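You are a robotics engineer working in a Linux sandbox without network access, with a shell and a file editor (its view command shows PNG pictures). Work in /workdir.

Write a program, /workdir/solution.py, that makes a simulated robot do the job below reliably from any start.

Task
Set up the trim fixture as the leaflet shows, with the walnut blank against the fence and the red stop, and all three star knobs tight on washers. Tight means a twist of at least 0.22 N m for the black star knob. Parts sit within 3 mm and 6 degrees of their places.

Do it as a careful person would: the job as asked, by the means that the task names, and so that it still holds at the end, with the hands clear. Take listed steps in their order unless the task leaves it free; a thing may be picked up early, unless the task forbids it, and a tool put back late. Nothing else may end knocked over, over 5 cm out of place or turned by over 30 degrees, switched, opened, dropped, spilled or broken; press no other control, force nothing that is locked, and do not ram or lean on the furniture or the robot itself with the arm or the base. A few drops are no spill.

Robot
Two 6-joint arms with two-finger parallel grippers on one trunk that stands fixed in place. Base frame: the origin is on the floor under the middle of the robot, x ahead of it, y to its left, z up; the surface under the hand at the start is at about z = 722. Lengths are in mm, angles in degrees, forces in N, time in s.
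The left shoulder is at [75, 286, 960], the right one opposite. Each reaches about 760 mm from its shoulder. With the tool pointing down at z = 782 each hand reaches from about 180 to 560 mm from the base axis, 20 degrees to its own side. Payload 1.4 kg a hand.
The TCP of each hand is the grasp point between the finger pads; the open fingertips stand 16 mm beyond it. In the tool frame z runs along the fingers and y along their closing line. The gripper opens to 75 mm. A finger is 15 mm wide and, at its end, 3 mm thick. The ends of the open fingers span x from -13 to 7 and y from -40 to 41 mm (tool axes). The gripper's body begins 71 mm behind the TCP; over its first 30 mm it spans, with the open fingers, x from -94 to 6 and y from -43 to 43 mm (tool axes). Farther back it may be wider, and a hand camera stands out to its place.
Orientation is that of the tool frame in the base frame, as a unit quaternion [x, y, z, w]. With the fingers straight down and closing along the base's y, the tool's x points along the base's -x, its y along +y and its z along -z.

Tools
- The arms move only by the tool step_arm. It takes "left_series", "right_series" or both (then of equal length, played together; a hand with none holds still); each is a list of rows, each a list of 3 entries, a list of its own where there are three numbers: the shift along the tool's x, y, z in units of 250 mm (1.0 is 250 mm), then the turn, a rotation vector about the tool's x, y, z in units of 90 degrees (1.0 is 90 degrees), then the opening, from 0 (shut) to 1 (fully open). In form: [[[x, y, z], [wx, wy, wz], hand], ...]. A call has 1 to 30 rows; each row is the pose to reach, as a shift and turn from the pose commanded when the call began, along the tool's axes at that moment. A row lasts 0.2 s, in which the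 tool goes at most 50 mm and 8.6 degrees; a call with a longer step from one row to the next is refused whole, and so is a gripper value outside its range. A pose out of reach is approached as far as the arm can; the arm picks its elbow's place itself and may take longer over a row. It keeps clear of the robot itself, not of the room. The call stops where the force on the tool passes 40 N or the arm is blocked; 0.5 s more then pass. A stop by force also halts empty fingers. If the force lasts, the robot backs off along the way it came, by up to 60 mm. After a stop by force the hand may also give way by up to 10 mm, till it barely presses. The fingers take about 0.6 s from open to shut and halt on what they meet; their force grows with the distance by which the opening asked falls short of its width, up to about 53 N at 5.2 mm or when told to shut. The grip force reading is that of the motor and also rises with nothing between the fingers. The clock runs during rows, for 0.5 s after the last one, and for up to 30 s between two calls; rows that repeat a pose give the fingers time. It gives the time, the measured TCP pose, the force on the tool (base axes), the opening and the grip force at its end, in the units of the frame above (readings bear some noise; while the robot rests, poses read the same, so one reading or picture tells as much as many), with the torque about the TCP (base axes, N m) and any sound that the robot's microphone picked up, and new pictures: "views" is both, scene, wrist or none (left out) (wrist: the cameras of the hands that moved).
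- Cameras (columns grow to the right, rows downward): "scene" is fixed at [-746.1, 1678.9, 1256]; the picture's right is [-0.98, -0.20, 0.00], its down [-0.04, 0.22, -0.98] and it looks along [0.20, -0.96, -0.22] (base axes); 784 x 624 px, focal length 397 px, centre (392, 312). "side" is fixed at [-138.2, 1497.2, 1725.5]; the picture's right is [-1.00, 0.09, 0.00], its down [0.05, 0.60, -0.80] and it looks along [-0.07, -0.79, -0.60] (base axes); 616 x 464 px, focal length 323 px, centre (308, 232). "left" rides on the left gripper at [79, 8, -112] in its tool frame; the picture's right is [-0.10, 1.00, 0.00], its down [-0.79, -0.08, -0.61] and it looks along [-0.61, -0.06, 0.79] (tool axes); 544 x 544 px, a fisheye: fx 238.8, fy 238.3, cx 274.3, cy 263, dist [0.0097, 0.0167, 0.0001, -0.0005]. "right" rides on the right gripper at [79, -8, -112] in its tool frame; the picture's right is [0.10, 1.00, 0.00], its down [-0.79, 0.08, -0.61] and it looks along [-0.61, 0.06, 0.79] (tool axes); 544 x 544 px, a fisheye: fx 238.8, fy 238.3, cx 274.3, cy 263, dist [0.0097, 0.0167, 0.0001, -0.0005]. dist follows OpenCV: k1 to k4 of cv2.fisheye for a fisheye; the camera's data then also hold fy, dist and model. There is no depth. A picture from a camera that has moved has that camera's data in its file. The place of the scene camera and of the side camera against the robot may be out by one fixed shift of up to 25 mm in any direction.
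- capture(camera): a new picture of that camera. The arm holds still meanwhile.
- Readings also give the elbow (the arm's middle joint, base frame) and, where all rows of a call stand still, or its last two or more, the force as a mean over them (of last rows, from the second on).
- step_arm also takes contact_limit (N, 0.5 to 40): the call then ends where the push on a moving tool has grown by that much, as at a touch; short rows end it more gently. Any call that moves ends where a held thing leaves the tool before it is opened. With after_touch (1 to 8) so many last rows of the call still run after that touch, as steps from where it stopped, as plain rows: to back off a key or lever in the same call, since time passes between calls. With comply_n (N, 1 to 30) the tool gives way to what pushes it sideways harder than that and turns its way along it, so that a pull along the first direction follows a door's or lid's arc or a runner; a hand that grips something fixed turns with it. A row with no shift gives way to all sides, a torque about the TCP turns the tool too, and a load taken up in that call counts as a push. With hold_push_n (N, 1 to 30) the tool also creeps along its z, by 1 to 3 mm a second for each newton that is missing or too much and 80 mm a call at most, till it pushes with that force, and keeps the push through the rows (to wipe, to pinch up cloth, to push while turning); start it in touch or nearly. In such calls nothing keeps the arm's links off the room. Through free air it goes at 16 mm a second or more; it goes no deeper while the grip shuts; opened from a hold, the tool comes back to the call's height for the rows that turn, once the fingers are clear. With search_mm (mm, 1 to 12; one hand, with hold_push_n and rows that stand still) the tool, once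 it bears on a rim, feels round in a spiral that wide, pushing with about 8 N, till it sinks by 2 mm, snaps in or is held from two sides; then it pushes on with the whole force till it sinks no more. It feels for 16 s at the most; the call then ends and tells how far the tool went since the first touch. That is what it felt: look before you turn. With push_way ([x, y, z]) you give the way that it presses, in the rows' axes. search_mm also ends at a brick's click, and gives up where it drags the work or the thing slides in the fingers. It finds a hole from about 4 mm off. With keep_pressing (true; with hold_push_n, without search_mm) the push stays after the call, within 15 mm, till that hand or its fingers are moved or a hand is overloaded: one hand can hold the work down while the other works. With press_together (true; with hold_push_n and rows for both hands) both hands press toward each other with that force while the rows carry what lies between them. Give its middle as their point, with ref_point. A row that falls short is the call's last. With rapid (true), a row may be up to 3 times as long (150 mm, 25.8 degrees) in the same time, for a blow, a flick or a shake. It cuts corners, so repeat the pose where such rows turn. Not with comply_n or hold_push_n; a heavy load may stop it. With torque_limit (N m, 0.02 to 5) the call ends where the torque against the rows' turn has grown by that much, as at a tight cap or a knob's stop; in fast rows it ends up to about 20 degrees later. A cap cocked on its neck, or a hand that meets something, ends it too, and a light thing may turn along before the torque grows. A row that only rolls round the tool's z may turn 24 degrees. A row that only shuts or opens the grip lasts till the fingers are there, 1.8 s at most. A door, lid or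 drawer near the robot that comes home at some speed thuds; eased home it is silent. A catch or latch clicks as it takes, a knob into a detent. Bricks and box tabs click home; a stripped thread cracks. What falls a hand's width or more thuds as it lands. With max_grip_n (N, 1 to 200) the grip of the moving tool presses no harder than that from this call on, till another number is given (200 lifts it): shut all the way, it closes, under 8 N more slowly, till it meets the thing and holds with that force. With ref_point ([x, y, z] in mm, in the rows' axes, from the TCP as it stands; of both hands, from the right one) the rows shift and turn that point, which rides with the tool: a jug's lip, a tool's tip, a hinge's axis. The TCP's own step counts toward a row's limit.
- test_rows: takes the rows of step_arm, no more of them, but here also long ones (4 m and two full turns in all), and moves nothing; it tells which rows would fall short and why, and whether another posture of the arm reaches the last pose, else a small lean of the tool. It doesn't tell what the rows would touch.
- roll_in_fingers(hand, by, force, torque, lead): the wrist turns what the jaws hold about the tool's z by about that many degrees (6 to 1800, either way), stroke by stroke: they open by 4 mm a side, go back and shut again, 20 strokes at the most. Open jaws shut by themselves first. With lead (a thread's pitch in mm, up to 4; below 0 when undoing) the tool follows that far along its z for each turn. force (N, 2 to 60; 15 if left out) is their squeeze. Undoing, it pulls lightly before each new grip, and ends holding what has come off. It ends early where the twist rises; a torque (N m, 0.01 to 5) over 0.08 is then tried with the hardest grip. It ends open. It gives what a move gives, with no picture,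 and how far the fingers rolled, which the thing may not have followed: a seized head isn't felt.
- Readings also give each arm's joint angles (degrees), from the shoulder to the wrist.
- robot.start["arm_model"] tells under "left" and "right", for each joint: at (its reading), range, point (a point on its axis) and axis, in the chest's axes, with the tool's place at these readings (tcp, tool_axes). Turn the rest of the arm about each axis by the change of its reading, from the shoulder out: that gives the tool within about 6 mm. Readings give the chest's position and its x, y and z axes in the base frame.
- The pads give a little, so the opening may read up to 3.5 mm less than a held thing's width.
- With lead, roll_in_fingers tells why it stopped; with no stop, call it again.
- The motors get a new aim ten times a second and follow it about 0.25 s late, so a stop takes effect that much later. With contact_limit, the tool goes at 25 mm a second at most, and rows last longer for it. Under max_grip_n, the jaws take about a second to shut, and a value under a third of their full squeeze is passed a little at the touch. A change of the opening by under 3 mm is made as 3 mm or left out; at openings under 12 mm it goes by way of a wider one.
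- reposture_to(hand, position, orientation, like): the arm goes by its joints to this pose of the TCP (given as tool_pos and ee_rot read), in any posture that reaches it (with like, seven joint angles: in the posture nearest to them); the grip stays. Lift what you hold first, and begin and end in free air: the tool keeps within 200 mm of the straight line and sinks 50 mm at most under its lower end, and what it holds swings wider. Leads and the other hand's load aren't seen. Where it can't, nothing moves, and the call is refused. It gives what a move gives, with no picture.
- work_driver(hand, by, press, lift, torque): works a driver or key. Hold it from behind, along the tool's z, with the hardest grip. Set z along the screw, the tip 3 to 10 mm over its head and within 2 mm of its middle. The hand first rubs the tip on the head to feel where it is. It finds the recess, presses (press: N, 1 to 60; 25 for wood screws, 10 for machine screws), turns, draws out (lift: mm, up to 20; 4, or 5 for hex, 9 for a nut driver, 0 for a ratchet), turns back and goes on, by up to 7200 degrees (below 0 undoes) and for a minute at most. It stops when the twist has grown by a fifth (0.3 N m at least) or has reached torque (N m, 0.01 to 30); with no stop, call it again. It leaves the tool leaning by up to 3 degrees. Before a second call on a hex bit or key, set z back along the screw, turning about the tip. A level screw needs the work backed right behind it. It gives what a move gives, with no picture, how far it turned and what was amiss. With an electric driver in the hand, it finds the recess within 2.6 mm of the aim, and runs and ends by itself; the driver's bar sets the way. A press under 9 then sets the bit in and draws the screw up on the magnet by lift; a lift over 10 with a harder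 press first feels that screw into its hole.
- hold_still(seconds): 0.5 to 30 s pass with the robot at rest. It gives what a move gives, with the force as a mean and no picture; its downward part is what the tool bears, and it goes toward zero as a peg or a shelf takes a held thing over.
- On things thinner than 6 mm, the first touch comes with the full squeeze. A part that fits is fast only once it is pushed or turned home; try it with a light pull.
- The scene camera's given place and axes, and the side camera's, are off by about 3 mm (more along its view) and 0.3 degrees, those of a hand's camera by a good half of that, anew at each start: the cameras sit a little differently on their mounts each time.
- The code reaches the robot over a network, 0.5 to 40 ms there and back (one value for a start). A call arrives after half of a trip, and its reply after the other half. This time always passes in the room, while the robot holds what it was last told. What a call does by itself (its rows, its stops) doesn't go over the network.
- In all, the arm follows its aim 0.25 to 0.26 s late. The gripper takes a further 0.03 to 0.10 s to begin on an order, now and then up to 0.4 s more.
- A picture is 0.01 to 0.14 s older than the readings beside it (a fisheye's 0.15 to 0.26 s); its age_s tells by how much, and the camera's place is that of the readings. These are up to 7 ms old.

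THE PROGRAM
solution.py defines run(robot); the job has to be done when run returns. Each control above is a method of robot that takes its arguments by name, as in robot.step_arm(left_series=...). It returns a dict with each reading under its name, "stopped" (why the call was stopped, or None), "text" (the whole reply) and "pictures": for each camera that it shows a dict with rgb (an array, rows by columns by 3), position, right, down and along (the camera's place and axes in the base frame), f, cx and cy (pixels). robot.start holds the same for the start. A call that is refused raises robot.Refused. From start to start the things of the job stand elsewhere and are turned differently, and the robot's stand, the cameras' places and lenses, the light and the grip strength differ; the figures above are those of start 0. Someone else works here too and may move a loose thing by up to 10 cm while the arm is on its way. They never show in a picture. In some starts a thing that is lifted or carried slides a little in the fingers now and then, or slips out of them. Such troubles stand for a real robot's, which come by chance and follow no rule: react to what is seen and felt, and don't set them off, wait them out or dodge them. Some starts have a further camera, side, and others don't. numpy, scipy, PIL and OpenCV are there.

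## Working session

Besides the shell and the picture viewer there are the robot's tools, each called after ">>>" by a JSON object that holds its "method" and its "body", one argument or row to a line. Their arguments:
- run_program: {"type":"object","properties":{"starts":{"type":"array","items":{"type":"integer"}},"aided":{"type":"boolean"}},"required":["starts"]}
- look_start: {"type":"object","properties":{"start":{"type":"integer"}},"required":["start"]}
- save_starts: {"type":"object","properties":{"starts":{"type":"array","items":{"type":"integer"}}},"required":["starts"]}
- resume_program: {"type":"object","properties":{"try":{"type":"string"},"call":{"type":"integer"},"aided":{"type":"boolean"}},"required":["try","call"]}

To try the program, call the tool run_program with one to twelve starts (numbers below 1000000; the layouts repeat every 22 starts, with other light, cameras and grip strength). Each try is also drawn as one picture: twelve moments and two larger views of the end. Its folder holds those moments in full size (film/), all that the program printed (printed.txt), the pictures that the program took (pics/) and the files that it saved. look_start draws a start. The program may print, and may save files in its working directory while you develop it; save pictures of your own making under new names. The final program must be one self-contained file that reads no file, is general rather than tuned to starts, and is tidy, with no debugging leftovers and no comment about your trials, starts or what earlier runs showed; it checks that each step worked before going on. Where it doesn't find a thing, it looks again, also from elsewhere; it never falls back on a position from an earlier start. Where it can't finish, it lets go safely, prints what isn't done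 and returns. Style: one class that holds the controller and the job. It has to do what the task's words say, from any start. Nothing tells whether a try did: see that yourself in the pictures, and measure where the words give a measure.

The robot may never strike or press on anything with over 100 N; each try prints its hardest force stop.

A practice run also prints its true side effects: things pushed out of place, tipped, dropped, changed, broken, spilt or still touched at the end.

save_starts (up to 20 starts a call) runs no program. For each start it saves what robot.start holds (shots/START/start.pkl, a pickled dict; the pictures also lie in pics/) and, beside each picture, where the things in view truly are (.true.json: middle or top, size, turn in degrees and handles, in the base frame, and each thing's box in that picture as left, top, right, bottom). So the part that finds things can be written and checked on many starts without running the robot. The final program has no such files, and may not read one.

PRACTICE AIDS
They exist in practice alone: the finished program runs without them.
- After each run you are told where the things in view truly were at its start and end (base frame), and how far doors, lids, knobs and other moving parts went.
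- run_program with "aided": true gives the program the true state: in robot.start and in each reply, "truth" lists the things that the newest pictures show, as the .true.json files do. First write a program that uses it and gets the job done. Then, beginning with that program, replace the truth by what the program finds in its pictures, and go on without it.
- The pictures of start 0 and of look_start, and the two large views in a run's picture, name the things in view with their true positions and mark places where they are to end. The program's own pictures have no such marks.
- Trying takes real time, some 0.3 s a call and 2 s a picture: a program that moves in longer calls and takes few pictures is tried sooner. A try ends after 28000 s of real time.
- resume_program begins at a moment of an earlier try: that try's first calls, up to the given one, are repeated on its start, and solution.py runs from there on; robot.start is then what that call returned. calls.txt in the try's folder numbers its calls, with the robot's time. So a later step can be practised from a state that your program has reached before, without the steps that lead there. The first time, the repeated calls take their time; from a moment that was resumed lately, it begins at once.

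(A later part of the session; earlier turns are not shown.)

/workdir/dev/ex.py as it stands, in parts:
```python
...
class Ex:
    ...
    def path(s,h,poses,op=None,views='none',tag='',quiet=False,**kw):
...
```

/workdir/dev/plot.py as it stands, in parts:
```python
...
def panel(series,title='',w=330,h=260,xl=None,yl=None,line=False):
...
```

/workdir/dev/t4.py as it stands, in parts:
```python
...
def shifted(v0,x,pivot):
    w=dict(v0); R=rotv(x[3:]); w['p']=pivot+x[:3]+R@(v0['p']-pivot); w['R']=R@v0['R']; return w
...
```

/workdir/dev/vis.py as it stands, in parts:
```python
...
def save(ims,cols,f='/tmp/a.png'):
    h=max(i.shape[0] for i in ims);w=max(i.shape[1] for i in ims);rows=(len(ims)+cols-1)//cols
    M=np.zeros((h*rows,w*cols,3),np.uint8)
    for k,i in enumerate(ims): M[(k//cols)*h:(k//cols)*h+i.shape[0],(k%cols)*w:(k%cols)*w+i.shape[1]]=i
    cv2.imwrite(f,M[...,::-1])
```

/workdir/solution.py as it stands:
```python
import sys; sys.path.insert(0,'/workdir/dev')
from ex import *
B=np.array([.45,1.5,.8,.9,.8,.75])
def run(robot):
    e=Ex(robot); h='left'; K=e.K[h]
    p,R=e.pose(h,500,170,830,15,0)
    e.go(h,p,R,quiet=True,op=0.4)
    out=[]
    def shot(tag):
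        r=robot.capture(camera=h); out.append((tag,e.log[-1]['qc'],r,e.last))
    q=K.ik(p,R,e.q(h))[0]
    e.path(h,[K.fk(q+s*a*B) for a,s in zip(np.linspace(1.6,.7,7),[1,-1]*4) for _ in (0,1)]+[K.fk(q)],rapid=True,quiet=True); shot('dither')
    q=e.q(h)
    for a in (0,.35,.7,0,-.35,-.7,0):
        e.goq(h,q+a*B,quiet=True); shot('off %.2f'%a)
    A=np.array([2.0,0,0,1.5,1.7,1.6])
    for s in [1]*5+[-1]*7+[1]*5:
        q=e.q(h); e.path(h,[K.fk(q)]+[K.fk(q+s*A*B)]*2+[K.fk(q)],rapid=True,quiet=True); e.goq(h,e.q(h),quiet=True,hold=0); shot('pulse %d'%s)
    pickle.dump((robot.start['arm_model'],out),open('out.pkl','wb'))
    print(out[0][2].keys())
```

View /tmp/a.png

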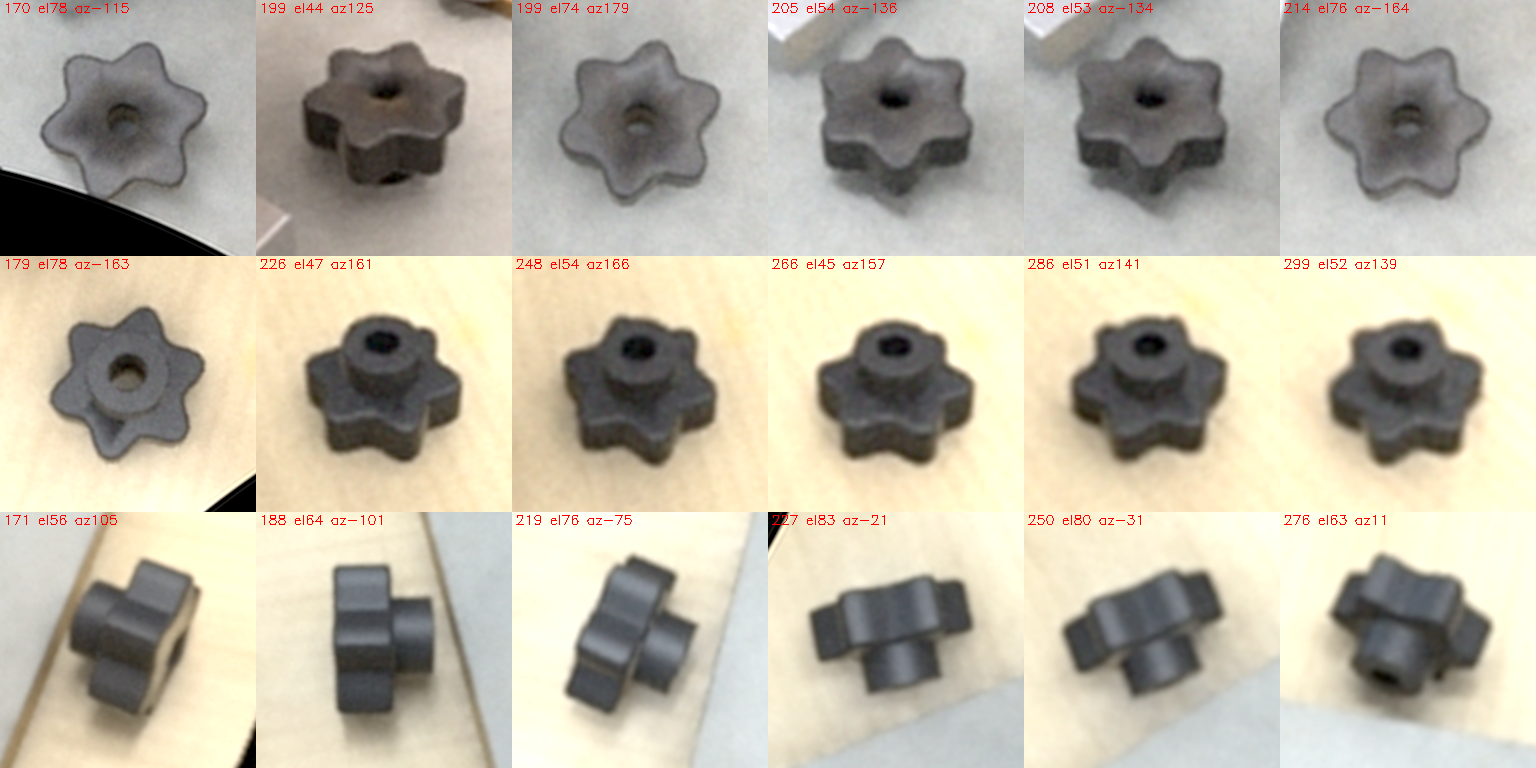

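```bash
mkdir -p /workdir/src; cd /workdir/src
cat > 00_head.py <<'E'
"""Sets up the trim fixture with two soft arms, guided by their hand cameras.

Lengths are in mm, angles in degrees and poses are 4 x 4 matrices. All planning is done in the
frame of the parts board: its origin lies on the table under the board's middle, x points away
from the robot and z up. Where the board stands, and how far each arm is from its readings, is
learnt from the pictures while the job goes on.
"""
from types import SimpleNamespace as Record

import cv2
import numpy as np
from scipy.spatial import ConvexHull
from scipy.spatial.transform import Rotation

X, Y, Z = np.eye(3)
DOWN = np.diag([-1.0, 1.0, -1.0])


def unit(v):
    return v / (np.linalg.norm(v, axis=-1, keepdims=True) + 1e-12)


def turn(vector):
    """Rotation matrices for rotation vectors."""
    vector = np.asarray(vector, float)
    flat = Rotation.from_rotvec(vector.reshape(-1, 3), degrees=True).as_matrix()
    return flat.reshape(vector.shape[:-1] + (3, 3))


def frame(place=(0, 0, 0), rotation=np.eye(3)):
    place, rotation = np.asarray(place, float), np.asarray(rotation, float)
    pose = np.zeros(np.broadcast_shapes(place.shape[:-1], rotation.shape[:-2]) + (4, 4))
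    pose[..., :3, :3], pose[..., :3, 3], pose[..., 3, 3] = rotation, place, 1
    return pose


def carry(pose, points):
    """Points of a frame, as seen from outside it."""
    points = np.asarray(points, float)
    origin = pose[..., :3, 3] if points.ndim == 1 else pose[..., None, :3, 3]
    return points @ np.swapaxes(pose[..., :3, :3], -1, -2) + origin


def nudge(pose, step):
    """The pose shifted by step[:3] and turned about its own origin by step[3:]."""
    step = np.asarray(step, float)
    return frame(pose[..., :3, 3] + step[..., :3], turn(step[..., 3:]) @ pose[..., :3, :3])


def between(start, goal):
    """The step that nudges one pose into another."""
    rotation = goal[..., :3, :3] @ np.swapaxes(start[..., :3, :3], -1, -2)
    vector = Rotation.from_matrix(rotation.reshape(-1, 3, 3)).as_rotvec(degrees=True)
    shift = goal[..., :3, 3] - start[..., :3, 3]
    return np.concatenate([shift, vector.reshape(shift.shape)], -1)


def raised(pose, height):
    return frame((0, 0, height)) @ pose


def spread(*deviations):
    """The covariance of independent errors."""
    return np.diag(np.hstack(deviations).astype(float) ** 2)


def oblong(x0, x1, y0, y1):
    return np.array([(x0, y0), (x1, y0), (x1, y1), (x0, y1)], float)


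def circle(radius, middle=(0, 0), count=24):
    angle = np.arange(count) * 2 * np.pi / count
    return np.c_[np.cos(angle), np.sin(angle)] * np.reshape(radius, (-1, 1)) + middle


def extruded(outline, low, high):
    return np.vstack([np.c_[outline, np.full(len(outline), z)] for z in (low, high)])


def convex(points):
    hull = ConvexHull(points)
    return Record(corners=hull.points[hull.vertices], planes=np.unique(hull.equations.round(6), axis=0))


def shape(prisms, holes=(), pieces=None, **more):
    """A body of upright prisms (outline, low, high) with holes (x, y, radius) and convex pieces."""
    pieces = [convex(extruded(*prism)) for prism in pieces or prisms]
    corners = np.vstack([piece.corners for piece in pieces])
    return Record(prisms=prisms, holes=holes, pieces=pieces, corners=corners,
                  radius=np.linalg.norm(corners, axis=1).max(), **more)


def bar(length, width, height, **more):
    cuts = np.linspace(-length / 2, length / 2, 5)
    sides, ends = (-width / 2, width / 2), (-height / 2, height / 2)
    return shape([(oblong(cuts[0], cuts[-1], *sides), *ends)],
                 pieces=[(oblong(a, b, *sides), *ends) for a, b in zip(cuts, cuts[1:])], **more)


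BOARD_TOP, PLATE_TOP, STUD_TOP = 12.0, 29.8, 62.0
PIN_HOLES = [(13.0, 100.0), (13.0, -100.0)]
STUDS = [(-59.0, 80.0), (-59.0, -10.0), (-51.2, -112.0)]
STAR = circle(17.25 + 2.75 * np.cos(np.arange(48) * np.pi / 4), count=48)
COMB = np.array([(-75, 3.5), (62, 3.5), (75, 29.5), (-62, 29.5)])
SHAPES = {
    'board': shape([(oblong(-160, 160, -400, 400), 0, BOARD_TOP)]),
    'plate': shape([(oblong(-105, 35, -150, 150), BOARD_TOP, PLATE_TOP)], [(*at, 5.3) for at in PIN_HOLES]),
    'stud': shape([(circle(4), PLATE_TOP, STUD_TOP - 0.5)]),
    'pin block': shape([(oblong(-14, 14, -38, 38), BOARD_TOP, 26)]),
    'washer rail': shape([(oblong(-74, 74, -4, 4), BOARD_TOP, 20)]),
    'pin': shape([(circle(5), -25, 25)], mass=0.033),
    'fence': bar(280, 30, 30, holes=[(100, 0, 5.3), (-100, 0, 5.3)], mass=0.17),
    'stop': shape([(oblong(-22, 22, -35, 35), -8, 8)], [(0, -13, 4.4)], mass=0.05),
    'blank': bar(220, 12, 20, mass=0.035),
    'featherboard': shape([(np.vstack([oblong(-75, 75, -29.5, 3.5)[:3], COMB[[1, 2, 3, 0]]]), -8, 8)],
                          [(45, -14.6, 4.6), (-45, -14.6, 4.6)],
                          [(oblong(-75, 75, -29.5, 3.5), -8, 8), (COMB, -8, 8)], mass=0.12),
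    'washer': shape([(circle(12), -1.5, 1.5)], [(0, 0, 4.5)], mass=0.009),
    'knob': shape([(circle(9.5), -12, -1), (STAR, -1, 12)], [(0, 0, 4)],
                  [(circle(9.5), -12, -1), (STAR[4::8], -1, 12)]
                  + [(STAR[(np.r_[-3:4, 21:28] + first) % 48], -1, 12) for first in (0, 8, 16)], mass=0.025),
}
FIXED = [('board', (0, 0)), ('plate', (0, 0)), ('pin block', (-85, -345)), ('washer rail', (-30, -262))]
FIXED += [('stud', at) for at in STUDS]

# Cuts through a finger, from its tip back: tool z, the span in x, and the span in y from its pad.
FINGER = [(16, -8, 7, 0, 3), (-12, -36, 8, 0, 5), (-55, -84, 11, 0, 23), (-71, -95, 11, 0, 24)]
HAND = [(oblong(-94, 8, -44, 44), -101, -68), (circle(30, (-44, 0), 12), -215, -101),
        (oblong(-150, -70, -32, 32), -220, -150)]
CAMERA_BODY = (oblong(74, 110, -26, 26), -140, -104)

JOINTS = [0, 1, 3, 4, 5, 6]
STIFFNESS = np.radians([80, 80, 80, 10, 10, 10])
FRICTION = np.array([0.45, 1.4, 0.8, 0.85, 0.8, 0.75])
PULSE_START = np.array([0.62, 1.8, 1.05, 0.95, 1.0, 0.88])
PULSE_GAIN = np.array([0.8, 0.9, 0.9, 0.65, 0.7, 0.75])

# An arm's hidden errors, where they lie in its estimate, and how large they may be.
OFFSET, SAG, SCALE, STAND, MOUNT, LOCAL = (slice(start, start + 6) for start in range(0, 36, 6))
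LOCAL_ERROR = spread([0.8] * 3, [0.25] * 3)
HIDDEN_ERROR = spread([2.0] * 6, [0, 0.15, 0.25, 0.6, 0.6, 0.6], [0.5] * 6, [25, 25, 6, 0.4, 0.4, 2],
                      [1.3] * 3, [0.15] * 3, np.sqrt(np.diag(LOCAL_ERROR)))


E
cat > 10_init.py <<'E'
class TrimFixture:
    """The controller of both arms and the job that they do."""

    def __init__(self, robot):
        self.robot = robot
        self.reply = robot.start
        self.random = np.random.default_rng(0)
        self.arms = [self.new_arm(name) for name in ('left', 'right')]
        self.fixed = [self.new_thing(kind, frame((*at, 0))) for kind, at in FIXED]
        self.parts = []

    def new_arm(self, name):
        start = self.robot.start
        model = start['arm_model'][name]
        chest = frame(start['chest position'], np.transpose(start['chest axes']))
        home = frame(model['tcp'], Rotation.from_matrix(np.transpose(model['tool_axes'])).as_matrix())
        arm = Record(name=name, side=1 if name == 'left' else -1, home=chest @ home,
                     at=np.array(model['at'])[JOINTS], limits=np.array(model['range'])[JOINTS].T,
                     points=carry(chest, np.array(model['point'])[JOINTS]),
                     axes=unit(np.array(model['axis'])[JOINTS] @ chest[:3, :3].T),
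                     stand=frame(), hidden=np.zeros(36), doubt=HIDDEN_ERROR.copy(),
                     lean=np.zeros(6), pulse=np.tile(PULSE_START, (2, 1)), opening=75.0, held=None)
        self.read(arm)
        arm.seen_at = arm.joints
        arm.aim = self.forward(arm, arm.joints).pose
        picture = start['pictures'][name]
        axes = np.transpose([picture['right'], picture['down'], picture['along']])
        arm.mount = np.linalg.inv(arm.aim) @ frame(picture['position'], Rotation.from_matrix(axes).as_matrix())
        return arm

    @staticmethod
    def new_thing(kind, pose):
        return Record(kind=kind, shape=SHAPES[kind], pose=pose, placed=False)

E
cat > 20_kin.py <<'E'
    # Kinematics

    @staticmethod
    def forward(arm, joints, stand=frame()):
        """The tool's pose and Jacobian and the joints' points and axes, for any stack of angles."""
        steps = turn((joints - arm.at)[..., None] * arm.axes)
        links = frame(arm.points - (steps @ arm.points[..., None])[..., 0], steps)
        chain, points, axes = stand, [], []
        for index in range(6):
            chain = chain @ links[..., index, :, :]
            points.append(carry(chain, arm.points[index]))
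            axes.append(chain[..., :3, :3] @ arm.axes[index])
        pose, points, axes = chain @ arm.home, np.stack(points, -2), np.stack(axes, -2)
        sweep = np.radians(np.cross(axes, pose[..., None, :3, 3] - points))
        return Record(pose=pose, points=points, axes=axes,
                      jacobian=np.swapaxes(np.concatenate([sweep, axes], -1), -1, -2))

    @staticmethod
    def torques(state, place, force, first=6):
        """What a force at a place asks of the first so many joints, in N m."""
        moments = np.cross(place[..., None, :] - state.points, force) / 1000
        return (moments * state.axes).sum(-1) * (np.arange(6) < first)

    def bending(self, arm, joints):
        """How far the true joint angles lie from their readings, and the terms that make that up."""
        state = self.forward(arm, joints)
        points = np.moveaxis(state.points, -2, 0)
        masses = [(1.0, (points[1] + points[2]) / 2, 2), (0.9, (points[2] + points[3]) / 2, 3),
                  (0.5, points[4], 5), (0.8, carry(state.pose, (-44, 0, -100)), 6)]
        load = sum(self.torques(state, place, -9.81 * mass * Z, first) for mass, place, first in masses)
        travel = (joints - (0, 50, 65, 55, 90, 0)) / 60
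        return arm.hidden[OFFSET] + arm.hidden[SAG] * load + arm.hidden[SCALE] * travel, load, travel

    def state(self, arm, joints=None):
        """Where the arm truly is on the board at these readings, as far as that is known."""
        joints = arm.joints if joints is None else joints
        state = self.forward(arm, joints + self.bending(arm, joints)[0], self.stand(arm))
        state.pose = nudge(state.pose, arm.hidden[LOCAL])
        return state

    @staticmethod
    def stand(arm):
        return nudge(arm.stand, arm.hidden[STAND])

    def tool(self, arm):
        return self.state(arm).pose

    def camera(self, arm):
        return self.tool(arm) @ nudge(arm.mount, arm.hidden[MOUNT])

    def inverse(self, arm, poses, near=None):
        """The readings that bring the tool to these poses, and how many degrees of room they leave."""
        stand, poses = self.stand(arm), nudge(poses, -arm.hidden[LOCAL])
        if near is None:
            local = np.linalg.inv(stand) @ poses
            wrist = carry(local, (-44, 0, -160)) - arm.points[0]
            bearing = np.degrees(np.arctan2(wrist[..., 1], wrist[..., 0]))
            heading = np.degrees(np.arctan2(-local[..., 0, 1], local[..., 1, 1])) * -1
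            near = np.zeros(poses.shape[:-2] + (6,)) + (0, 55, 70, 55, 90, 0)
            near[..., 0], near[..., 5] = -bearing, (heading - bearing + 180) % 360 - 180
        joints = np.array(np.broadcast_to(near, poses.shape[:-2] + (6,)))
        low, high = arm.limits + self.bending(arm, arm.joints)[0]
        low[2] = 22
        weights = np.array([1, 1, 1, 4, 4, 4])
        for _ in range(14):
            state = self.forward(arm, joints, stand)
            error = between(state.pose, poses) * weights
            if np.abs(error).max() < 0.01:
                break
            slope = state.jacobian * weights[:, None]
            back = np.swapaxes(slope, -1, -2)
            step = np.linalg.solve(back @ slope + 0.003 * np.eye(6), back @ error[..., None])[..., 0]
            joints = np.clip(joints + step / np.maximum(1, np.abs(step).max(-1, keepdims=True) / 25), low, high)
        room = np.minimum(joints - low, high - joints).min(-1)
        room = np.where(np.abs(error).max(-1) < 0.3, room, -1)
        return joints - self.bending(arm, joints - self.bending(arm, joints)[0])[0], room

    def camera_slope(self, arm):
        """How the camera's pose changes with each of the arm's hidden errors."""
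        state, stand, camera = self.state(arm), self.stand(arm), self.camera(arm)
        _, load, travel = self.bending(arm, arm.joints)

        def about(pivot, axes):
            lever = np.radians(np.cross(axes.T, camera[:3, 3] - pivot).T)
            return np.block([[axes, lever], [np.zeros((3, 3)), axes]])

        at_tool = about(state.pose[:3, 3], np.eye(3))
        by_joint = at_tool @ state.jacobian
        return np.hstack([by_joint, by_joint * load, by_joint * travel, about(stand[:3, 3], np.eye(3)),
                          about(camera[:3, 3], state.pose[:3, :3]), at_tool])

    @staticmethod
    def forget(arm):
        """Lets the local part of the arm's error fade with the way gone since its last picture."""
        kept = np.ones(36)
        kept[LOCAL] = 0.9 * np.exp(-np.abs(arm.joints - arm.seen_at).max() / 30)
        arm.hidden = arm.hidden * kept
        arm.doubt = arm.doubt * np.outer(kept, kept)
        arm.doubt[LOCAL, LOCAL] += LOCAL_ERROR * (1 - kept[-1] ** 2)
        arm.seen_at = arm.joints

E
cat > 40_vision.py <<'E'
    # Pictures

    @staticmethod
    def project(view, points):
        local = (points - view.pose[:3, 3]) @ view.pose[:3, :3]
        across = np.hypot(local[..., 0], local[..., 1]) + 1e-9
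        angle = np.arctan2(across, local[..., 2])
        return local[..., :2] * (angle * np.polyval(view.lens, angle ** 2) / across)[..., None] * view.focal + view.centre

    @staticmethod
    def rays(view, pixels):
        flat = (pixels - view.centre) / view.focal
        angle = radius = np.hypot(flat[..., 0], flat[..., 1]) + 1e-9
        for _ in range(6):
            angle = radius / np.polyval(view.lens, angle ** 2)
        local = np.concatenate([flat * (np.sin(angle) / radius)[..., None], np.cos(angle)[..., None]], -1)
        return local @ view.pose[:3, :3].T

    def on_level(self, view, pixels, height):
        """Where the rays through these pixels meet a level."""
        rays, eye = self.rays(view, pixels), view.pose[:3, 3]
        return eye + rays * ((height - eye[2]) / np.minimum(rays[..., 2], -1e-3))[..., None]

    @staticmethod
    def sample(image, pixels):
        grid = pixels.reshape(len(pixels), -1, 2).astype(np.float32)
        values = cv2.remap(image, grid, None, cv2.INTER_LINEAR, borderMode=cv2.BORDER_CONSTANT)
        return values.reshape(pixels.shape[:-1] + image.shape[2:])

    def cover(self, view, pieces, margin=0):
        """The pixels that these convex clouds of points cover."""
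        mask = np.zeros(view.image.shape[:2], np.uint8)
        for piece in pieces:
            outline = cv2.convexHull((self.project(view, piece) * 16).astype(np.int32))
            cv2.fillConvexPoly(mask, outline, 1, shift=4)
        return cv2.dilate(mask, np.ones((2 * margin + 1,) * 2, np.uint8)) > 0

    @staticmethod
    def finger_pieces(width):
        pieces = []
        for side in (1, -1):
            cuts = [np.c_[oblong(x0, x1, y0, y1) + (0, width / 2), np.full(4, z)] * (1, side, 1)
                    for z, x0, x1, y0, y1 in FINGER]
            pieces += [np.vstack(pair) for pair in zip(cuts, cuts[1:])]
        return pieces

    def new_view(self, arm, picture):
        """A picture of a hand camera, with the pixels that the hand itself leaves free."""
        view = Record(arm=arm, pose=self.camera(arm), lens=np.r_[picture['dist'][::-1], 1], tints={},
                      focal=np.array([picture['f'], picture['fy']]), centre=np.array([picture['cx'], picture['cy']]),
                      image=cv2.GaussianBlur(picture['rgb'].astype(np.float32), (0, 0), 0.6))
        rows, columns = np.indices(view.image.shape[:2])
        inside = np.hypot(columns - view.centre[0], rows - view.centre[1]) < 1.09 * view.focal[0]
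        carriage = oblong(-95, 11, -arm.width / 2 - 24, max(44, arm.width / 2 + 24)) * (1, arm.side)
        hand = self.finger_pieces(arm.width) + [extruded(*prism) for prism in HAND + [(carriage, -72, -63)]]
        view.free = inside & ~self.cover(view, [carry(self.tool(arm), piece) for piece in hand], 4)
        return view

    # Edges

    @staticmethod
    def edges(thing, eye):
        """Short lengths of the edges that face the eye: middles, ways, and kinds.

        Kind 1 is part of the outline and 2 the rim of a hole; both have their inside on the left.
        """
        eye = carry(np.linalg.inv(thing.pose), eye)
        runs = []
        for outline, low, high in thing.shape.prisms:
            ahead = np.roll(outline, -1, 0)
            way = unit(ahead - outline)
            front = ((eye[:2] - outline) * way[:, ::-1] * (1, -1)).sum(1) > 0
            for level, sense, facing in ((high, 1, eye[2] > high), (low, -1, eye[2] < low)):
                ends = [np.c_[points, np.full(len(points), level)][front | facing] for points in (outline, ahead)]
                runs.append((*ends[::sense if facing else -sense], (front != facing)[front | facing]))
            before = np.roll(front, 1)
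            sharp = (way * np.roll(way, 1, 0)).sum(1) < 0.6
            shown = (front != before) | (front & sharp & (len(outline) < 12))
            heights = np.where(before[shown, None], (low, high), (high, low)).T
            runs.append((*(np.c_[outline[shown], z] for z in heights), (front != before)[shown]))
        top, bottom = thing.shape.corners[:, 2].max(), thing.shape.corners[:, 2].min()
        for x, y, radius in thing.shape.holes:
            rim = np.c_[circle(radius, (x, y), 16), np.full(16, top if eye[2] > top else bottom)]
            runs.append((rim, np.roll(rim, -1 if eye[2] > top else 1, 0), np.full(16, 2)))
        starts, ends, kinds = (np.concatenate(column) for column in zip(*runs))
        counts = np.maximum(1, np.linalg.norm(ends - starts, axis=1) // (2.9 + thing.shape.radius / 200)).astype(int)
        run = np.repeat(np.arange(len(counts)), counts)
        ways = (ends - starts)[run] / counts[run, None]
        middles = starts[run] + ways * (np.arange(len(run)) - (np.cumsum(counts) - counts)[run] + 0.5)[:, None]
        return carry(thing.pose, middles), ways @ thing.pose[:3, :3].T, kinds[run]

    @staticmethod
    def hidden_by(thing, eye, points, margin):
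        """Which points lie behind or within the thing, made thicker by the margin."""
        back = np.linalg.inv(thing.pose)
        eye, points = carry(back, eye), carry(back, points)
        hidden = np.zeros(len(points), bool)
        near = np.linalg.norm(np.cross(unit(points - eye), eye), axis=1) < thing.shape.radius + 2
        for piece in thing.shape.pieces if near.any() else ():
            normals = piece.planes[:, :3]
            rate = (points[near] - eye) @ normals.T
            cross = (margin - piece.planes[:, 3] - normals @ eye) / np.where(np.abs(rate) < 1e-9, 1e-9, rate)
            hidden[near] |= np.where(rate < 0, cross, 0).max(1) < np.where(rate >= 0, cross, 1).min(1).clip(max=1)
        return hidden

    def probe(self, view, things, pivot, doubt):
        """Seeks the visible edges of these things in the picture, each across its own way."""
        eye = view.pose[:3, 3]
        found = [self.edges(thing, eye) for thing in things]
        owner = np.repeat(np.arange(len(things)), [len(points) for points, _, _ in found])
        points, ways, kinds = (np.concatenate(column) for column in zip(*found))
        free = view.free.astype(np.float32)
        shown = self.sample(free, self.project(view, points)) > 0.5
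        for other in self.fixed + self.parts:
            loose = all(other is not thing for thing in things + self.fixed)
            margin = 1.0 if loose and things[0] is self.fixed[0] else -0.3
            shown[shown] = ~self.hidden_by(other, eye, points[shown], margin) if shown.any() else False
        if not shown.any():
            return None
        points, ways, kinds, owner = points[shown], ways[shown], kinds[shown], owner[shown]
        pixels = self.project(view, points)
        along = (self.project(view, points + ways / 100) - pixels) * 100
        share = np.minimum(1, np.linalg.norm(along, axis=1) / 4)
        along = unit(along)
        across = along[:, ::-1] * (-1, 1)
        slope = ((self.project(view, points + np.eye(3)[:, None] / 100) - pixels) * across).sum(-1).T * 100
        slope = np.c_[slope, np.radians(np.cross(points - pivot, slope))]
        reach = int(np.clip(2.5 * np.percentile(np.sqrt((slope @ doubt * slope).sum(1)), 80), 4, 60))
        offsets = np.arange(-reach - 2.0, reach + 3)
        line = pixels[:, None] + across[:, None] * offsets[:, None]
        colour = sum(self.sample(view.image, line + side * along[:, None]) for side in (-1.3, 0, 1.3)) / 3
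        change = (colour[:, 2:] - colour[:, :-2]) / 2
        strength = np.sqrt((change ** 2).mean(-1) + 3 * change.var(-1))
        names = np.array([thing.kind for thing in things])[owner]
        outward_lighter = (kinds == 2) | (names == 'stud')
        strength[outward_lighter] = change[outward_lighter].mean(-1)
        strength[names == 'board'] = change[names == 'board'] @ (0.8, 0, -0.8)
        strength = np.maximum(strength, 0) * (self.sample(free, line[:, 1:-1]) > 0.99)
        before, here, after = strength[:, :-2], strength[:, 1:-1], strength[:, 2:]
        peaks = (here > before) & (here >= after) & (before > 0) & (after > 0)
        contrast = peaks * here / (colour[:, 2:-2].mean(-1) + 25)
        weight = contrast ** 2 / (contrast ** 2 + 0.03 ** 2) * (contrast > 0.01)
        if things[0].kind in TINTS:
            tint = self.sample(self.tint(view, things[0].kind), line)
            inner, outer = tint[:, :-4], tint[:, 4:]
            weight *= np.where(kinds[:, None] == 1, 0.15 + 0.85 * inner * (1 - 0.7 * outer), 0.7)
        weight[(names == 'board') & (points[:, 2] < BOARD_TOP - 1)] = 0
        best = np.argsort(-weight * (1 + contrast), 1)[:, :4]
        shift = offsets[2:-2] + np.clip((before - after) / 2 / np.minimum(before - 2 * here + after, -1e-9), -0.5, 0.5)
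        return Record(shift=np.take_along_axis(shift, best, 1), weight=np.take_along_axis(weight, best, 1),
                      share=share, slope=slope, reach=np.full(len(share), reach))

    @staticmethod
    def agreement(edges, steps, blur):
        misfit = edges.shift - (steps @ edges.slope.T)[..., None]
        return edges.weight * edges.share[:, None] / (1 + (misfit / blur) ** 2) ** 2

    def descend(self, edges, step, mean, sureness, blurs):
        """Robust least squares from one first guess: the step, its information, and its merit."""
        rows = np.arange(len(edges.share))
        for blur in blurs:
            agreement = self.agreement(edges, step, blur)
            best = agreement.argmax(1)
            weighted = edges.slope.T * agreement[rows, best] / 0.8 ** 2
            information = weighted @ edges.slope
            step = np.linalg.solve(information + sureness, weighted @ edges.shift[rows, best] + sureness @ mean)
        merit = self.agreement(edges, step, blurs[-1]).max(1).sum()
        return Record(step=step, information=information, merit=merit, count=edges.share.sum(),
                      rank=merit - (step - mean) @ sureness @ (step - mean) / 2)

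    def align(self, views, things, pivot, doubt):
        """Finds the motion about the pivot that lays the things' edges on those in the pictures."""
        sureness, moved, fit = np.linalg.inv(doubt), frame(pivot), None
        for _ in range(4):
            back = frame(pivot) @ np.linalg.inv(moved)
            probes = [self.probe(Record(**{**vars(view), 'pose': back @ view.pose}), things, pivot, doubt)
                      for view in views]
            probes = [vars(probe) for probe in probes if probe]
            if not probes:
                return None
            edges = Record(**{key: np.concatenate([probe[key] for probe in probes]) for key in probes[0]})
            mean, reach = between(frame(pivot), back @ frame(pivot)), edges.reach.max()
            if reach > 5:
                guesses = self.random.multivariate_normal(np.zeros(6), doubt, 20 * reach + 100)
                guesses[0] = 0
                few = Record(**{key: value[::1 + len(value) // 300] for key, value in vars(edges).items()})
                order = np.argsort(-self.agreement(few, guesses, reach / 5).max(-1).sum(-1))[:10]
                fits = [self.descend(edges, guess, mean, sureness, np.geomspace(reach * 0.3, 1.5, 8))
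                        for guess in guesses[order]]
                fit = max(fits, key=lambda candidate: candidate.rank)
            else:
                fit = self.descend(edges, np.zeros(6), mean, sureness, [2, 1.5, 1, 1, 0.8, 0.8])
            moved = moved @ frame(fit.step[:3], turn(fit.step[3:]))
            doubt = doubt / 9
            if reach <= 5 and np.abs(edges.slope @ fit.step).max() < 0.7:
                break
        fit.motion = moved @ np.linalg.inv(frame(pivot))
        return fit

    def locate(self, view):
        """Finds the camera by the board's edges, and learns the arm's errors from that."""
        arm = view.arm
        slope = self.camera_slope(arm)
        expected = slope @ arm.doubt @ slope.T
        fit = self.align([view], self.fixed, view.pose[:3, 3], expected)
        view.located = bool(fit) and fit.merit > max(25, 0.15 * fit.count)
        if view.located:
            found = np.linalg.inv(fit.motion) @ view.pose
            noise = np.linalg.inv(fit.information + 1e-6 * np.eye(6)) * 2
            gain = arm.doubt @ slope.T @ np.linalg.inv(expected)
            for _ in range(2):
                arm.hidden = arm.hidden + gain @ between(self.camera(arm), found)
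            arm.doubt = arm.doubt - arm.doubt @ slope.T @ np.linalg.solve(expected + noise, slope @ arm.doubt)
            view.pose = found
        return fit

    def find_board(self, views):
        """Seeks the grey board on the wooden table; the pose found is in the views' own frame."""
        cell = 6
        xs, ys = np.arange(150, 960, cell), np.arange(-900, 901, cell)
        grid = np.stack(np.meshgrid(xs, ys, [TABLE_HEIGHT + BOARD_TOP], indexing='ij'), -1)[:, :, 0]
        greyness = 0
        for view in views:
            pixels = self.project(view, grid)
            colour = self.sample(view.image, pixels)
            warmth = (colour[..., 0] - colour[..., 2]) / (colour[..., 0] + colour[..., 2] + 20)
            light = colour.mean(-1) * (self.sample(view.free.astype(np.float32), pixels) > 0.99)
            usable = light > 0.4 * np.percentile(light, 95)
            low, high = np.percentile(warmth[usable], (5, 60))
            greyness = greyness + np.clip(((low + high) / 2 - warmth) / (high - low) * 3, -1, 1) * usable
        offsets = np.stack(np.meshgrid(*[np.arange(-80, 81) * cell] * 2, [0], indexing='ij'), -1)[:, :, 0]
        found = []
        for yaw in range(-45, 46, 3):
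            beyond = (np.abs(offsets @ turn(yaw * Z)) - (160, 400, 100)).max(-1)
            template = np.select([beyond < -50, beyond < 0, beyond < 50], [0.3, 1, -1]).astype(np.float32)
            match = cv2.filter2D(greyness.astype(np.float32), -1, template, borderType=cv2.BORDER_CONSTANT)
            row, column = np.unravel_index(match.argmax(), match.shape)
            found.append((match.max() / np.abs(template).sum(), xs[row], ys[column], yaw))
        match, x, y, yaw = max(found)
        return frame((x, y, TABLE_HEIGHT), turn(yaw * Z)), match

E
cat > 30_motion.py <<'E'
    # Motion

    def read(self, arm):
        """Takes the arm's readings from the last reply; the tool's place sharpens its rounded angles."""
        joints = np.array(self.reply[arm.name + '_joint angles'], float)[JOINTS]
        arm.joints = joints
        arm.width = self.reply[arm.name + '_width']
        arm.force = np.array(self.reply[arm.name + '_contact_force'])

E
echo "
def run(robot):
    TrimFixture(robot).work()" > 90_run.py
sed -i 's/^BOARD_TOP, PLATE_TOP, STUD_TOP = .*/TABLE_HEIGHT = 722.0\nTINTS = {}\n&/' 00_head.py
cat > ../build.py <<'E'
import glob,sys
s=''.join(open(f).read() for f in sorted(glob.glob('/workdir/src/*.py')))
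open('/workdir/dev/sol.py','w').write(s)
if len(sys.argv)>1 and sys.argv[1]!='final':
    s+="\n\nimport sys as _sys; _sys.path.insert(0,'/workdir/dev')\n"+open('/workdir/dev/harness.py').read()+open('/workdir/dev/%s.py'%sys.argv[1]).read()
if len(sys.argv)>1: open('/workdir/solution.py','w').write(s)
compile(s,'solution.py','exec')
E
cd ..; python3 build.py; cd dev; cat > off.py <<'E'
from sol import *
import pickle,json,glob,time
from vis import save
np.set_printoptions(suppress=True,linewidth=200,precision=1)
NAMES={'brass dowel pin':'pin','beech fence bar':'fence','red stop block':'stop','walnut edging blank':'blank','yellow featherboard':'featherboard','thick steel washer':'washer','black star knob':'knob'}
def y0(st): return {5:40,13:40,7:90,15:90,9:190,19:190,6:240,17:240}.get(st%22,140)
def truths(st):
    th={}
    for f in glob.glob(f'/workdir/shots/{st%22}/pics/*.true.json'):
        for t in json.load(open(f))['things']:
            if t['name'] in NAMES: th[(t['name'],tuple(t['centre']))]=t
    return [Record(kind=NAMES[t['name']],shape=SHAPES[NAMES[t['name']]],tilt=t['tilt'],placed=False,pose=frame(np.array(t['centre'])-(545,y0(st),722),turn(t['yaw']*Z))) for t in th.values()]
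def overlay(c,view,things,s=2,mask=True):
    im=cv2.resize(view.image.clip(0,255).astype(np.uint8),None,fx=s,fy=s,interpolation=cv2.INTER_CUBIC)
    eye=view.pose[:3,3]
    for t in things:
        P,W,k=c.edges(t,eye); ok=np.ones(len(P),bool)
        for o in things: ok&=~c.hidden_by(o,eye,P,-0.3)
        for p in (c.project(view,P[ok])+.5)*s-.5:
            if np.abs(p).max()<1e4: cv2.circle(im,tuple(np.round(p*16).astype(int)),8,(255,0,255),-1,cv2.LINE_AA,4)
    if mask:
        cs,_=cv2.findContours(cv2.resize(view.free.astype(np.uint8),None,fx=s,fy=s),cv2.RETR_LIST,cv2.CHAIN_APPROX_NONE); cv2.drawContours(im,cs,-1,(0,255,0),1)
    return im
def start(st): return TrimFixture(Record(start=pickle.load(open(f'/workdir/shots/{st}/start.pkl','rb'))))
E
cat > t20.py <<'E'
from off import *
ims=[];keep={}
for st in range(24):
    c=start(st); t=time.time()
    views=[c.new_view(a,c.reply['pictures'][a.name]) for a in c.arms]
    B,m=c.find_board(views); t1=time.time()-t; o=''
    for a in c.arms:
        a.stand=np.linalg.inv(B); v=c.new_view(a,c.reply['pictures'][a.name]); f=c.locate(v)
        o+=' | %d/%d %s'%(f.merit,f.count,between(frame(c.reply[a.name+'_tool_pos'],Rotation.from_quat(c.reply[a.name+'_ee_rot']).as_matrix()),frame((545,y0(st),722))@c.tool(a)))
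        if st in (0,6,11): ims.append(overlay(c,v,c.fixed+truths(st),1))
        v.arm=None; keep[st,a.name]=v
    print(st,(B[:2,3]-(545,y0(st))),round(between(frame(),B)[5]),round(m,2),round(t1,1),round(time.time()-t,1),o)
save(ims,3); pickle.dump(keep,open('startviews.pkl','wb'))
E
python3 t20.py
```

```text
0 [ 1. -8.] -3 0.7 0.1 0.4  | 147/382 [ 1.6 -1.1  1.7 -0.3 -0.7  1. ] | 190/425 [-0.4 -5.5  1.6  0.7  2.8  2.8]
1 [-29.  -2.] 3 0.68 0.1 0.3  | 184/444 [ 4.1  8.3 -1.8  1.3  2.3 -4.1] | 168/417 [-2.5  8.   2.2  1.2 -3.7 -2.7]
2 [-5. 16.] 0 0.96 0.1 0.3  | 158/351 [-1.2  0.9  3.9  0.2 -1.3 -0.9] | 206/452 [ 1.3  0.4  1.8 -1.7 -0.1 -1.6]
3 [-17.  -2.] 3 0.88 0.1 0.3  | 230/555 [ 0.3  1.4  1.5  0.4 -0.8  0.2] | 175/403 [ 0.9 -0.8  0.2  0.2  1.4 -4.8]
4 [-11. -14.] 0 0.8 0.1 0.3  | 175/410 [ 0.6  7.3  1.   1.2  2.8 -0.9] | 215/495 [-0.8  3.3  0.4 -0.5 -3.  -1. ]
5 [-11.   8.] 3 0.75 0.1 0.3  | 145/405 [ 2.6 -4.7 -1.3 -0.1 -2.5 -2.8] | 176/414 [-2.1 -0.1  3.5 -1.  -0.9  0.8]
6 [-17. -24.] 0 0.67 0.1 0.4  | 161/416 [1.  1.2 3.9 1.5 0.1 0.5] | 127/305 [ 3.2  5.2 -4.3  2.9 -1.2 -1.9]
7 [-5. 60.] 0 0.49 0.1 0.3  | 143/380 [ -5.1 -14.6   0.2  -3.7  -2.1  -1.6] | 157/367 [-0.1 -1.9  3.3 -0.6  1.3  7.9]
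8 [-5.  4.] -3 0.84 0.1 0.3  | 152/391 [-0.2 -6.2  1.9  0.1 -2.5  1.6] | 192/447 [ 2.6 -2.1 -2.3 -0.4 -0.4  0.8]
9 [-17.   8.] 0 0.82 0.1 0.3  | 192/452 [-0.1 -4.   1.9 -0.6 -2.3  0.2] | 180/408 [ 0.1 -3.4 -0.8  1.3  2.4 -3.3]
10 [-17.  34.] -3 0.56 0.1 0.3  | 156/353 [ 1.8 -3.6 -0.4 -1.3 -1.3  1.8] | 118/262 [ 1.2  6.8 -0.1  0.4  2.   1.7]
11 [7. 4.] 0 0.72 0.1 0.4  | 216/497 [-0.9  6.   4.5 -0.8  2.2 -1.1] | 117/293 [-2.3 -2.1 -2.5  1.  -1.8 -1. ]
12 [  1. -38.] -3 0.79 0.1 0.3  | 185/454 [3.  7.9 4.4 3.1 0.6 2.9] | 189/416 [-2.8 -3.2  4.4  1.8  3.1  0.5]
13 [  1. -52.] 3 0.49 0.1 0.3  | 103/358 [-8.7 79.9 15.6  3.6  1.3 -2.5] | 162/373 [-0.6 -0.4  1.9  2.5  1.7 -0.6]
14 [-17.  28.] -3 0.55 0.1 0.3  | 177/448 [-3.7 -9.5 -0.4 -3.1 -5.1  1.5] | 128/306 [ 1.3  9.6 -1.5  1.   1.4  2.7]
15 [-11. -12.] 3 0.8 0.1 0.3  | 155/398 [ 1.9  5.9 -2.   1.1 -0.9 -1.9] | 189/440 [ 1.8 -0.1  0.9  1.4  0.1 -1. ]
16 [-29. -20.] 3 0.57 0.1 0.3  | 155/334 [ 5.7 -7.9  2.  -5.6  1.1  4.8] | 217/473 [ 2.2  4.4 -1.   0.1 -2.  -3.3]
17 [  1. -30.] 3 0.69 0.1 0.3  | 151/421 [ 6.   6.5 -1.4  2.7  1.6 -1.1] | 129/375 [-4.1  2.  -8.9 -2.3  0.9 -2.1]
18 [ 1. 22.] 0 0.65 0.1 0.3  | 127/312 [ 4.3 -9.5 -8.8 -1.6  1.5 -2.6] | 122/299 [-4.   2.  -4.5 -1.5  0.2 -2.3]
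19 [  1. -28.] -3 0.68 0.1 0.3  | 171/447 [ 0.6  3.4  4.3  0.6 -0.3  2.6] | 138/309 [ 1.4  1.6 -1.6  1.4 -2.  -0. ]
20 [-11.  -2.] 3 0.67 0.1 0.3  | 191/410 [ 0.  -2.5  1.8 -0.4  1.9 -2.3] | 206/469 [-2.   4.6  1.   1.8 -2.5 -0.8]
21 [ 1. -2.] 0 0.88 0.1 0.3  | 155/338 [ 1.2 -2.   0.6  0.6  0.6  0.2] | 165/375 [-1.  -2.3  0.5  0.7  2.3 -0.7]
22 [-5. -8.] 0 0.74 0.1 0.3  | 188/448 [-0.3  1.7  5.  -0.5 -0.8  0.9] | 170/414 [ 2.4 -4.1 -2.8  0.9  3.   3. ]
23 [-29.  -8.] 0 0.72 0.1 0.3  | 168/421 [ 3.   7.1  2.1  1.2  2.3 -4. ] | 233/500 [-0.4  4.9  0.8  0.7 -4.1 -2.4]
```

View /tmp/a.png

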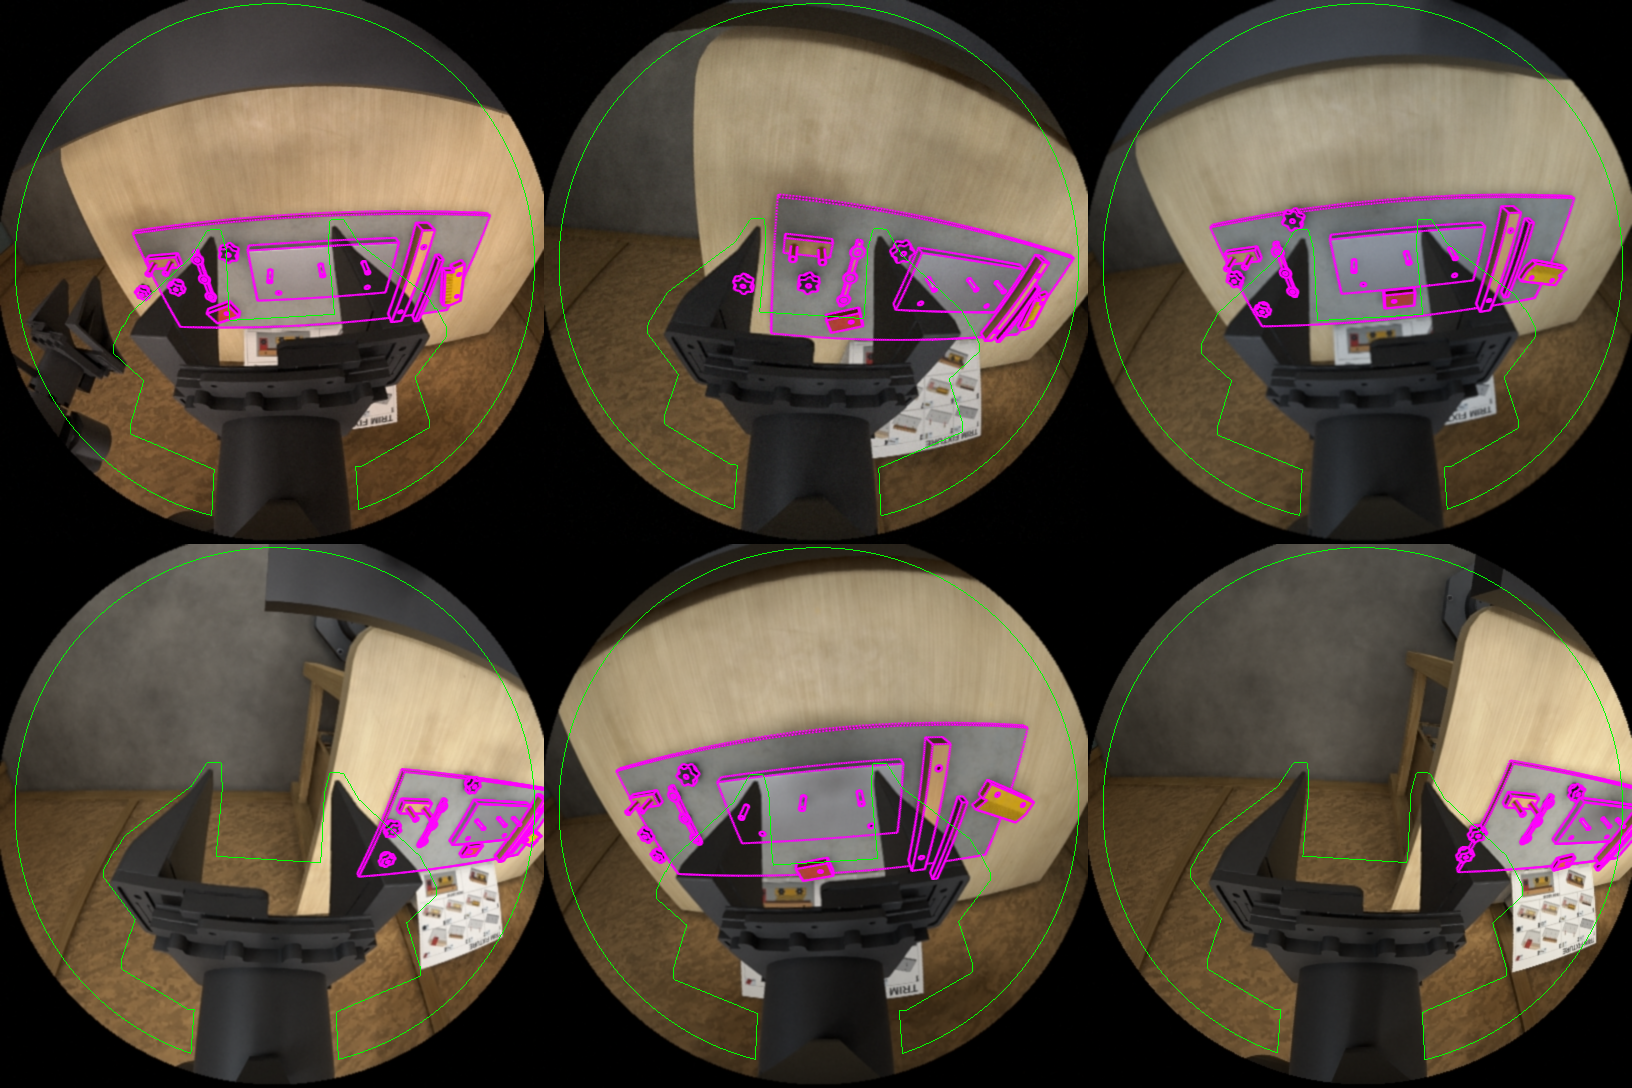

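```bash
cd /workdir/dev; cat > t21.py <<'E'
from off import *
from plot import *
import t4
keep=pickle.load(open('startviews.pkl','rb')); del keep[13,'left']
V=[(st,v) for (st,h),v in keep.items()]
for st in (0,5):
    c=start(st); am,out=pickle.load(open(f'cal{st}.pkl','rb'))
    for o in out[::2]:
        if o['sc']<120: continue
        w=t4.shifted(o['v'],o['x'],o['tool'][0]); a=c.arms[o['h']=='right']
        v=c.new_view(a,dict(rgb=w['rgb'],f=w['f'][0],fy=w['f'][1],cx=w['c'][0],cy=w['c'][1],dist=list(w['k']))); v.pose=frame(w['p']-(545,y0(st),722),w['R']); v.arm=None
        V.append((st,v))
pickle.dump([(st,Record(**{**vars(v),'image':v.image.astype(np.float16)})) for st,v in V],open('views.pkl','wb'))
S={}
for st,v in V:
    T=truths(st); allm=c.cover(v,[carry(t.pose,p.corners) for t in T+c.fixed[2:] for p in t.shape.pieces],3)
    g=np.stack(np.meshgrid(np.arange(-150,150,6),np.arange(-390,390,6),[12]),-1).reshape(-1,3); pl=(abs(g[:,0]+35)<90)&(abs(g[:,1])<170)
    def at(P):
        uv=c.project(v,P); ok=c.sample((v.free&~allm).astype(np.float32),uv)>.99; return c.sample(v.image,uv)[ok]
    b=at(g[~pl]); grey=np.median(b,0)
    rng=np.random.default_rng(0)
    def add(k,px,n=12):
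        if len(px): S.setdefault(k,[]).append(px[rng.integers(len(px),size=n)]/grey)
    add('board',b); add('plate',at(g[(abs(g[:,0]+35)<60)&(abs(g[:,1])<140)]+(0,0,18))); add('table',at(g[g[:,0]<-40]-(150,0,12)))
    for t in T:
        m=cv2.erode(c.cover(v,[carry(t.pose,p.corners) for p in t.shape.pieces]).astype(np.uint8),np.ones((3,3)))>0
        o=c.cover(v,[carry(u.pose,p.corners) for u in T if u is not t for p in u.shape.pieces],1)
        add(t.kind,v.image[m&v.free&~o],8)
ims=[]
S={k:np.vstack(x)+.01 for k,x in S.items()}
for grp in (['board','plate','table','knob','washer'],['table','fence','pin','blank','stop','featherboard']):
    L=[np.log(S[k]) for k in grp]
    ims+=[panel([(l[:,0]-l[:,2],l[:,0]-l[:,1]) for l in L],'R/B vs R/G '+' '.join(grp),w=800,h=520,xl=(-.4,2),yl=(-.2,1.4)),panel([(l[:,0]-l[:,2],l.max(1)) for l in L],'R/B vs max',w=800,h=520,xl=(-.4,2),yl=(-2,1))]
save(ims,2)
E
python3 t21.py
```

```text
(no output)
```

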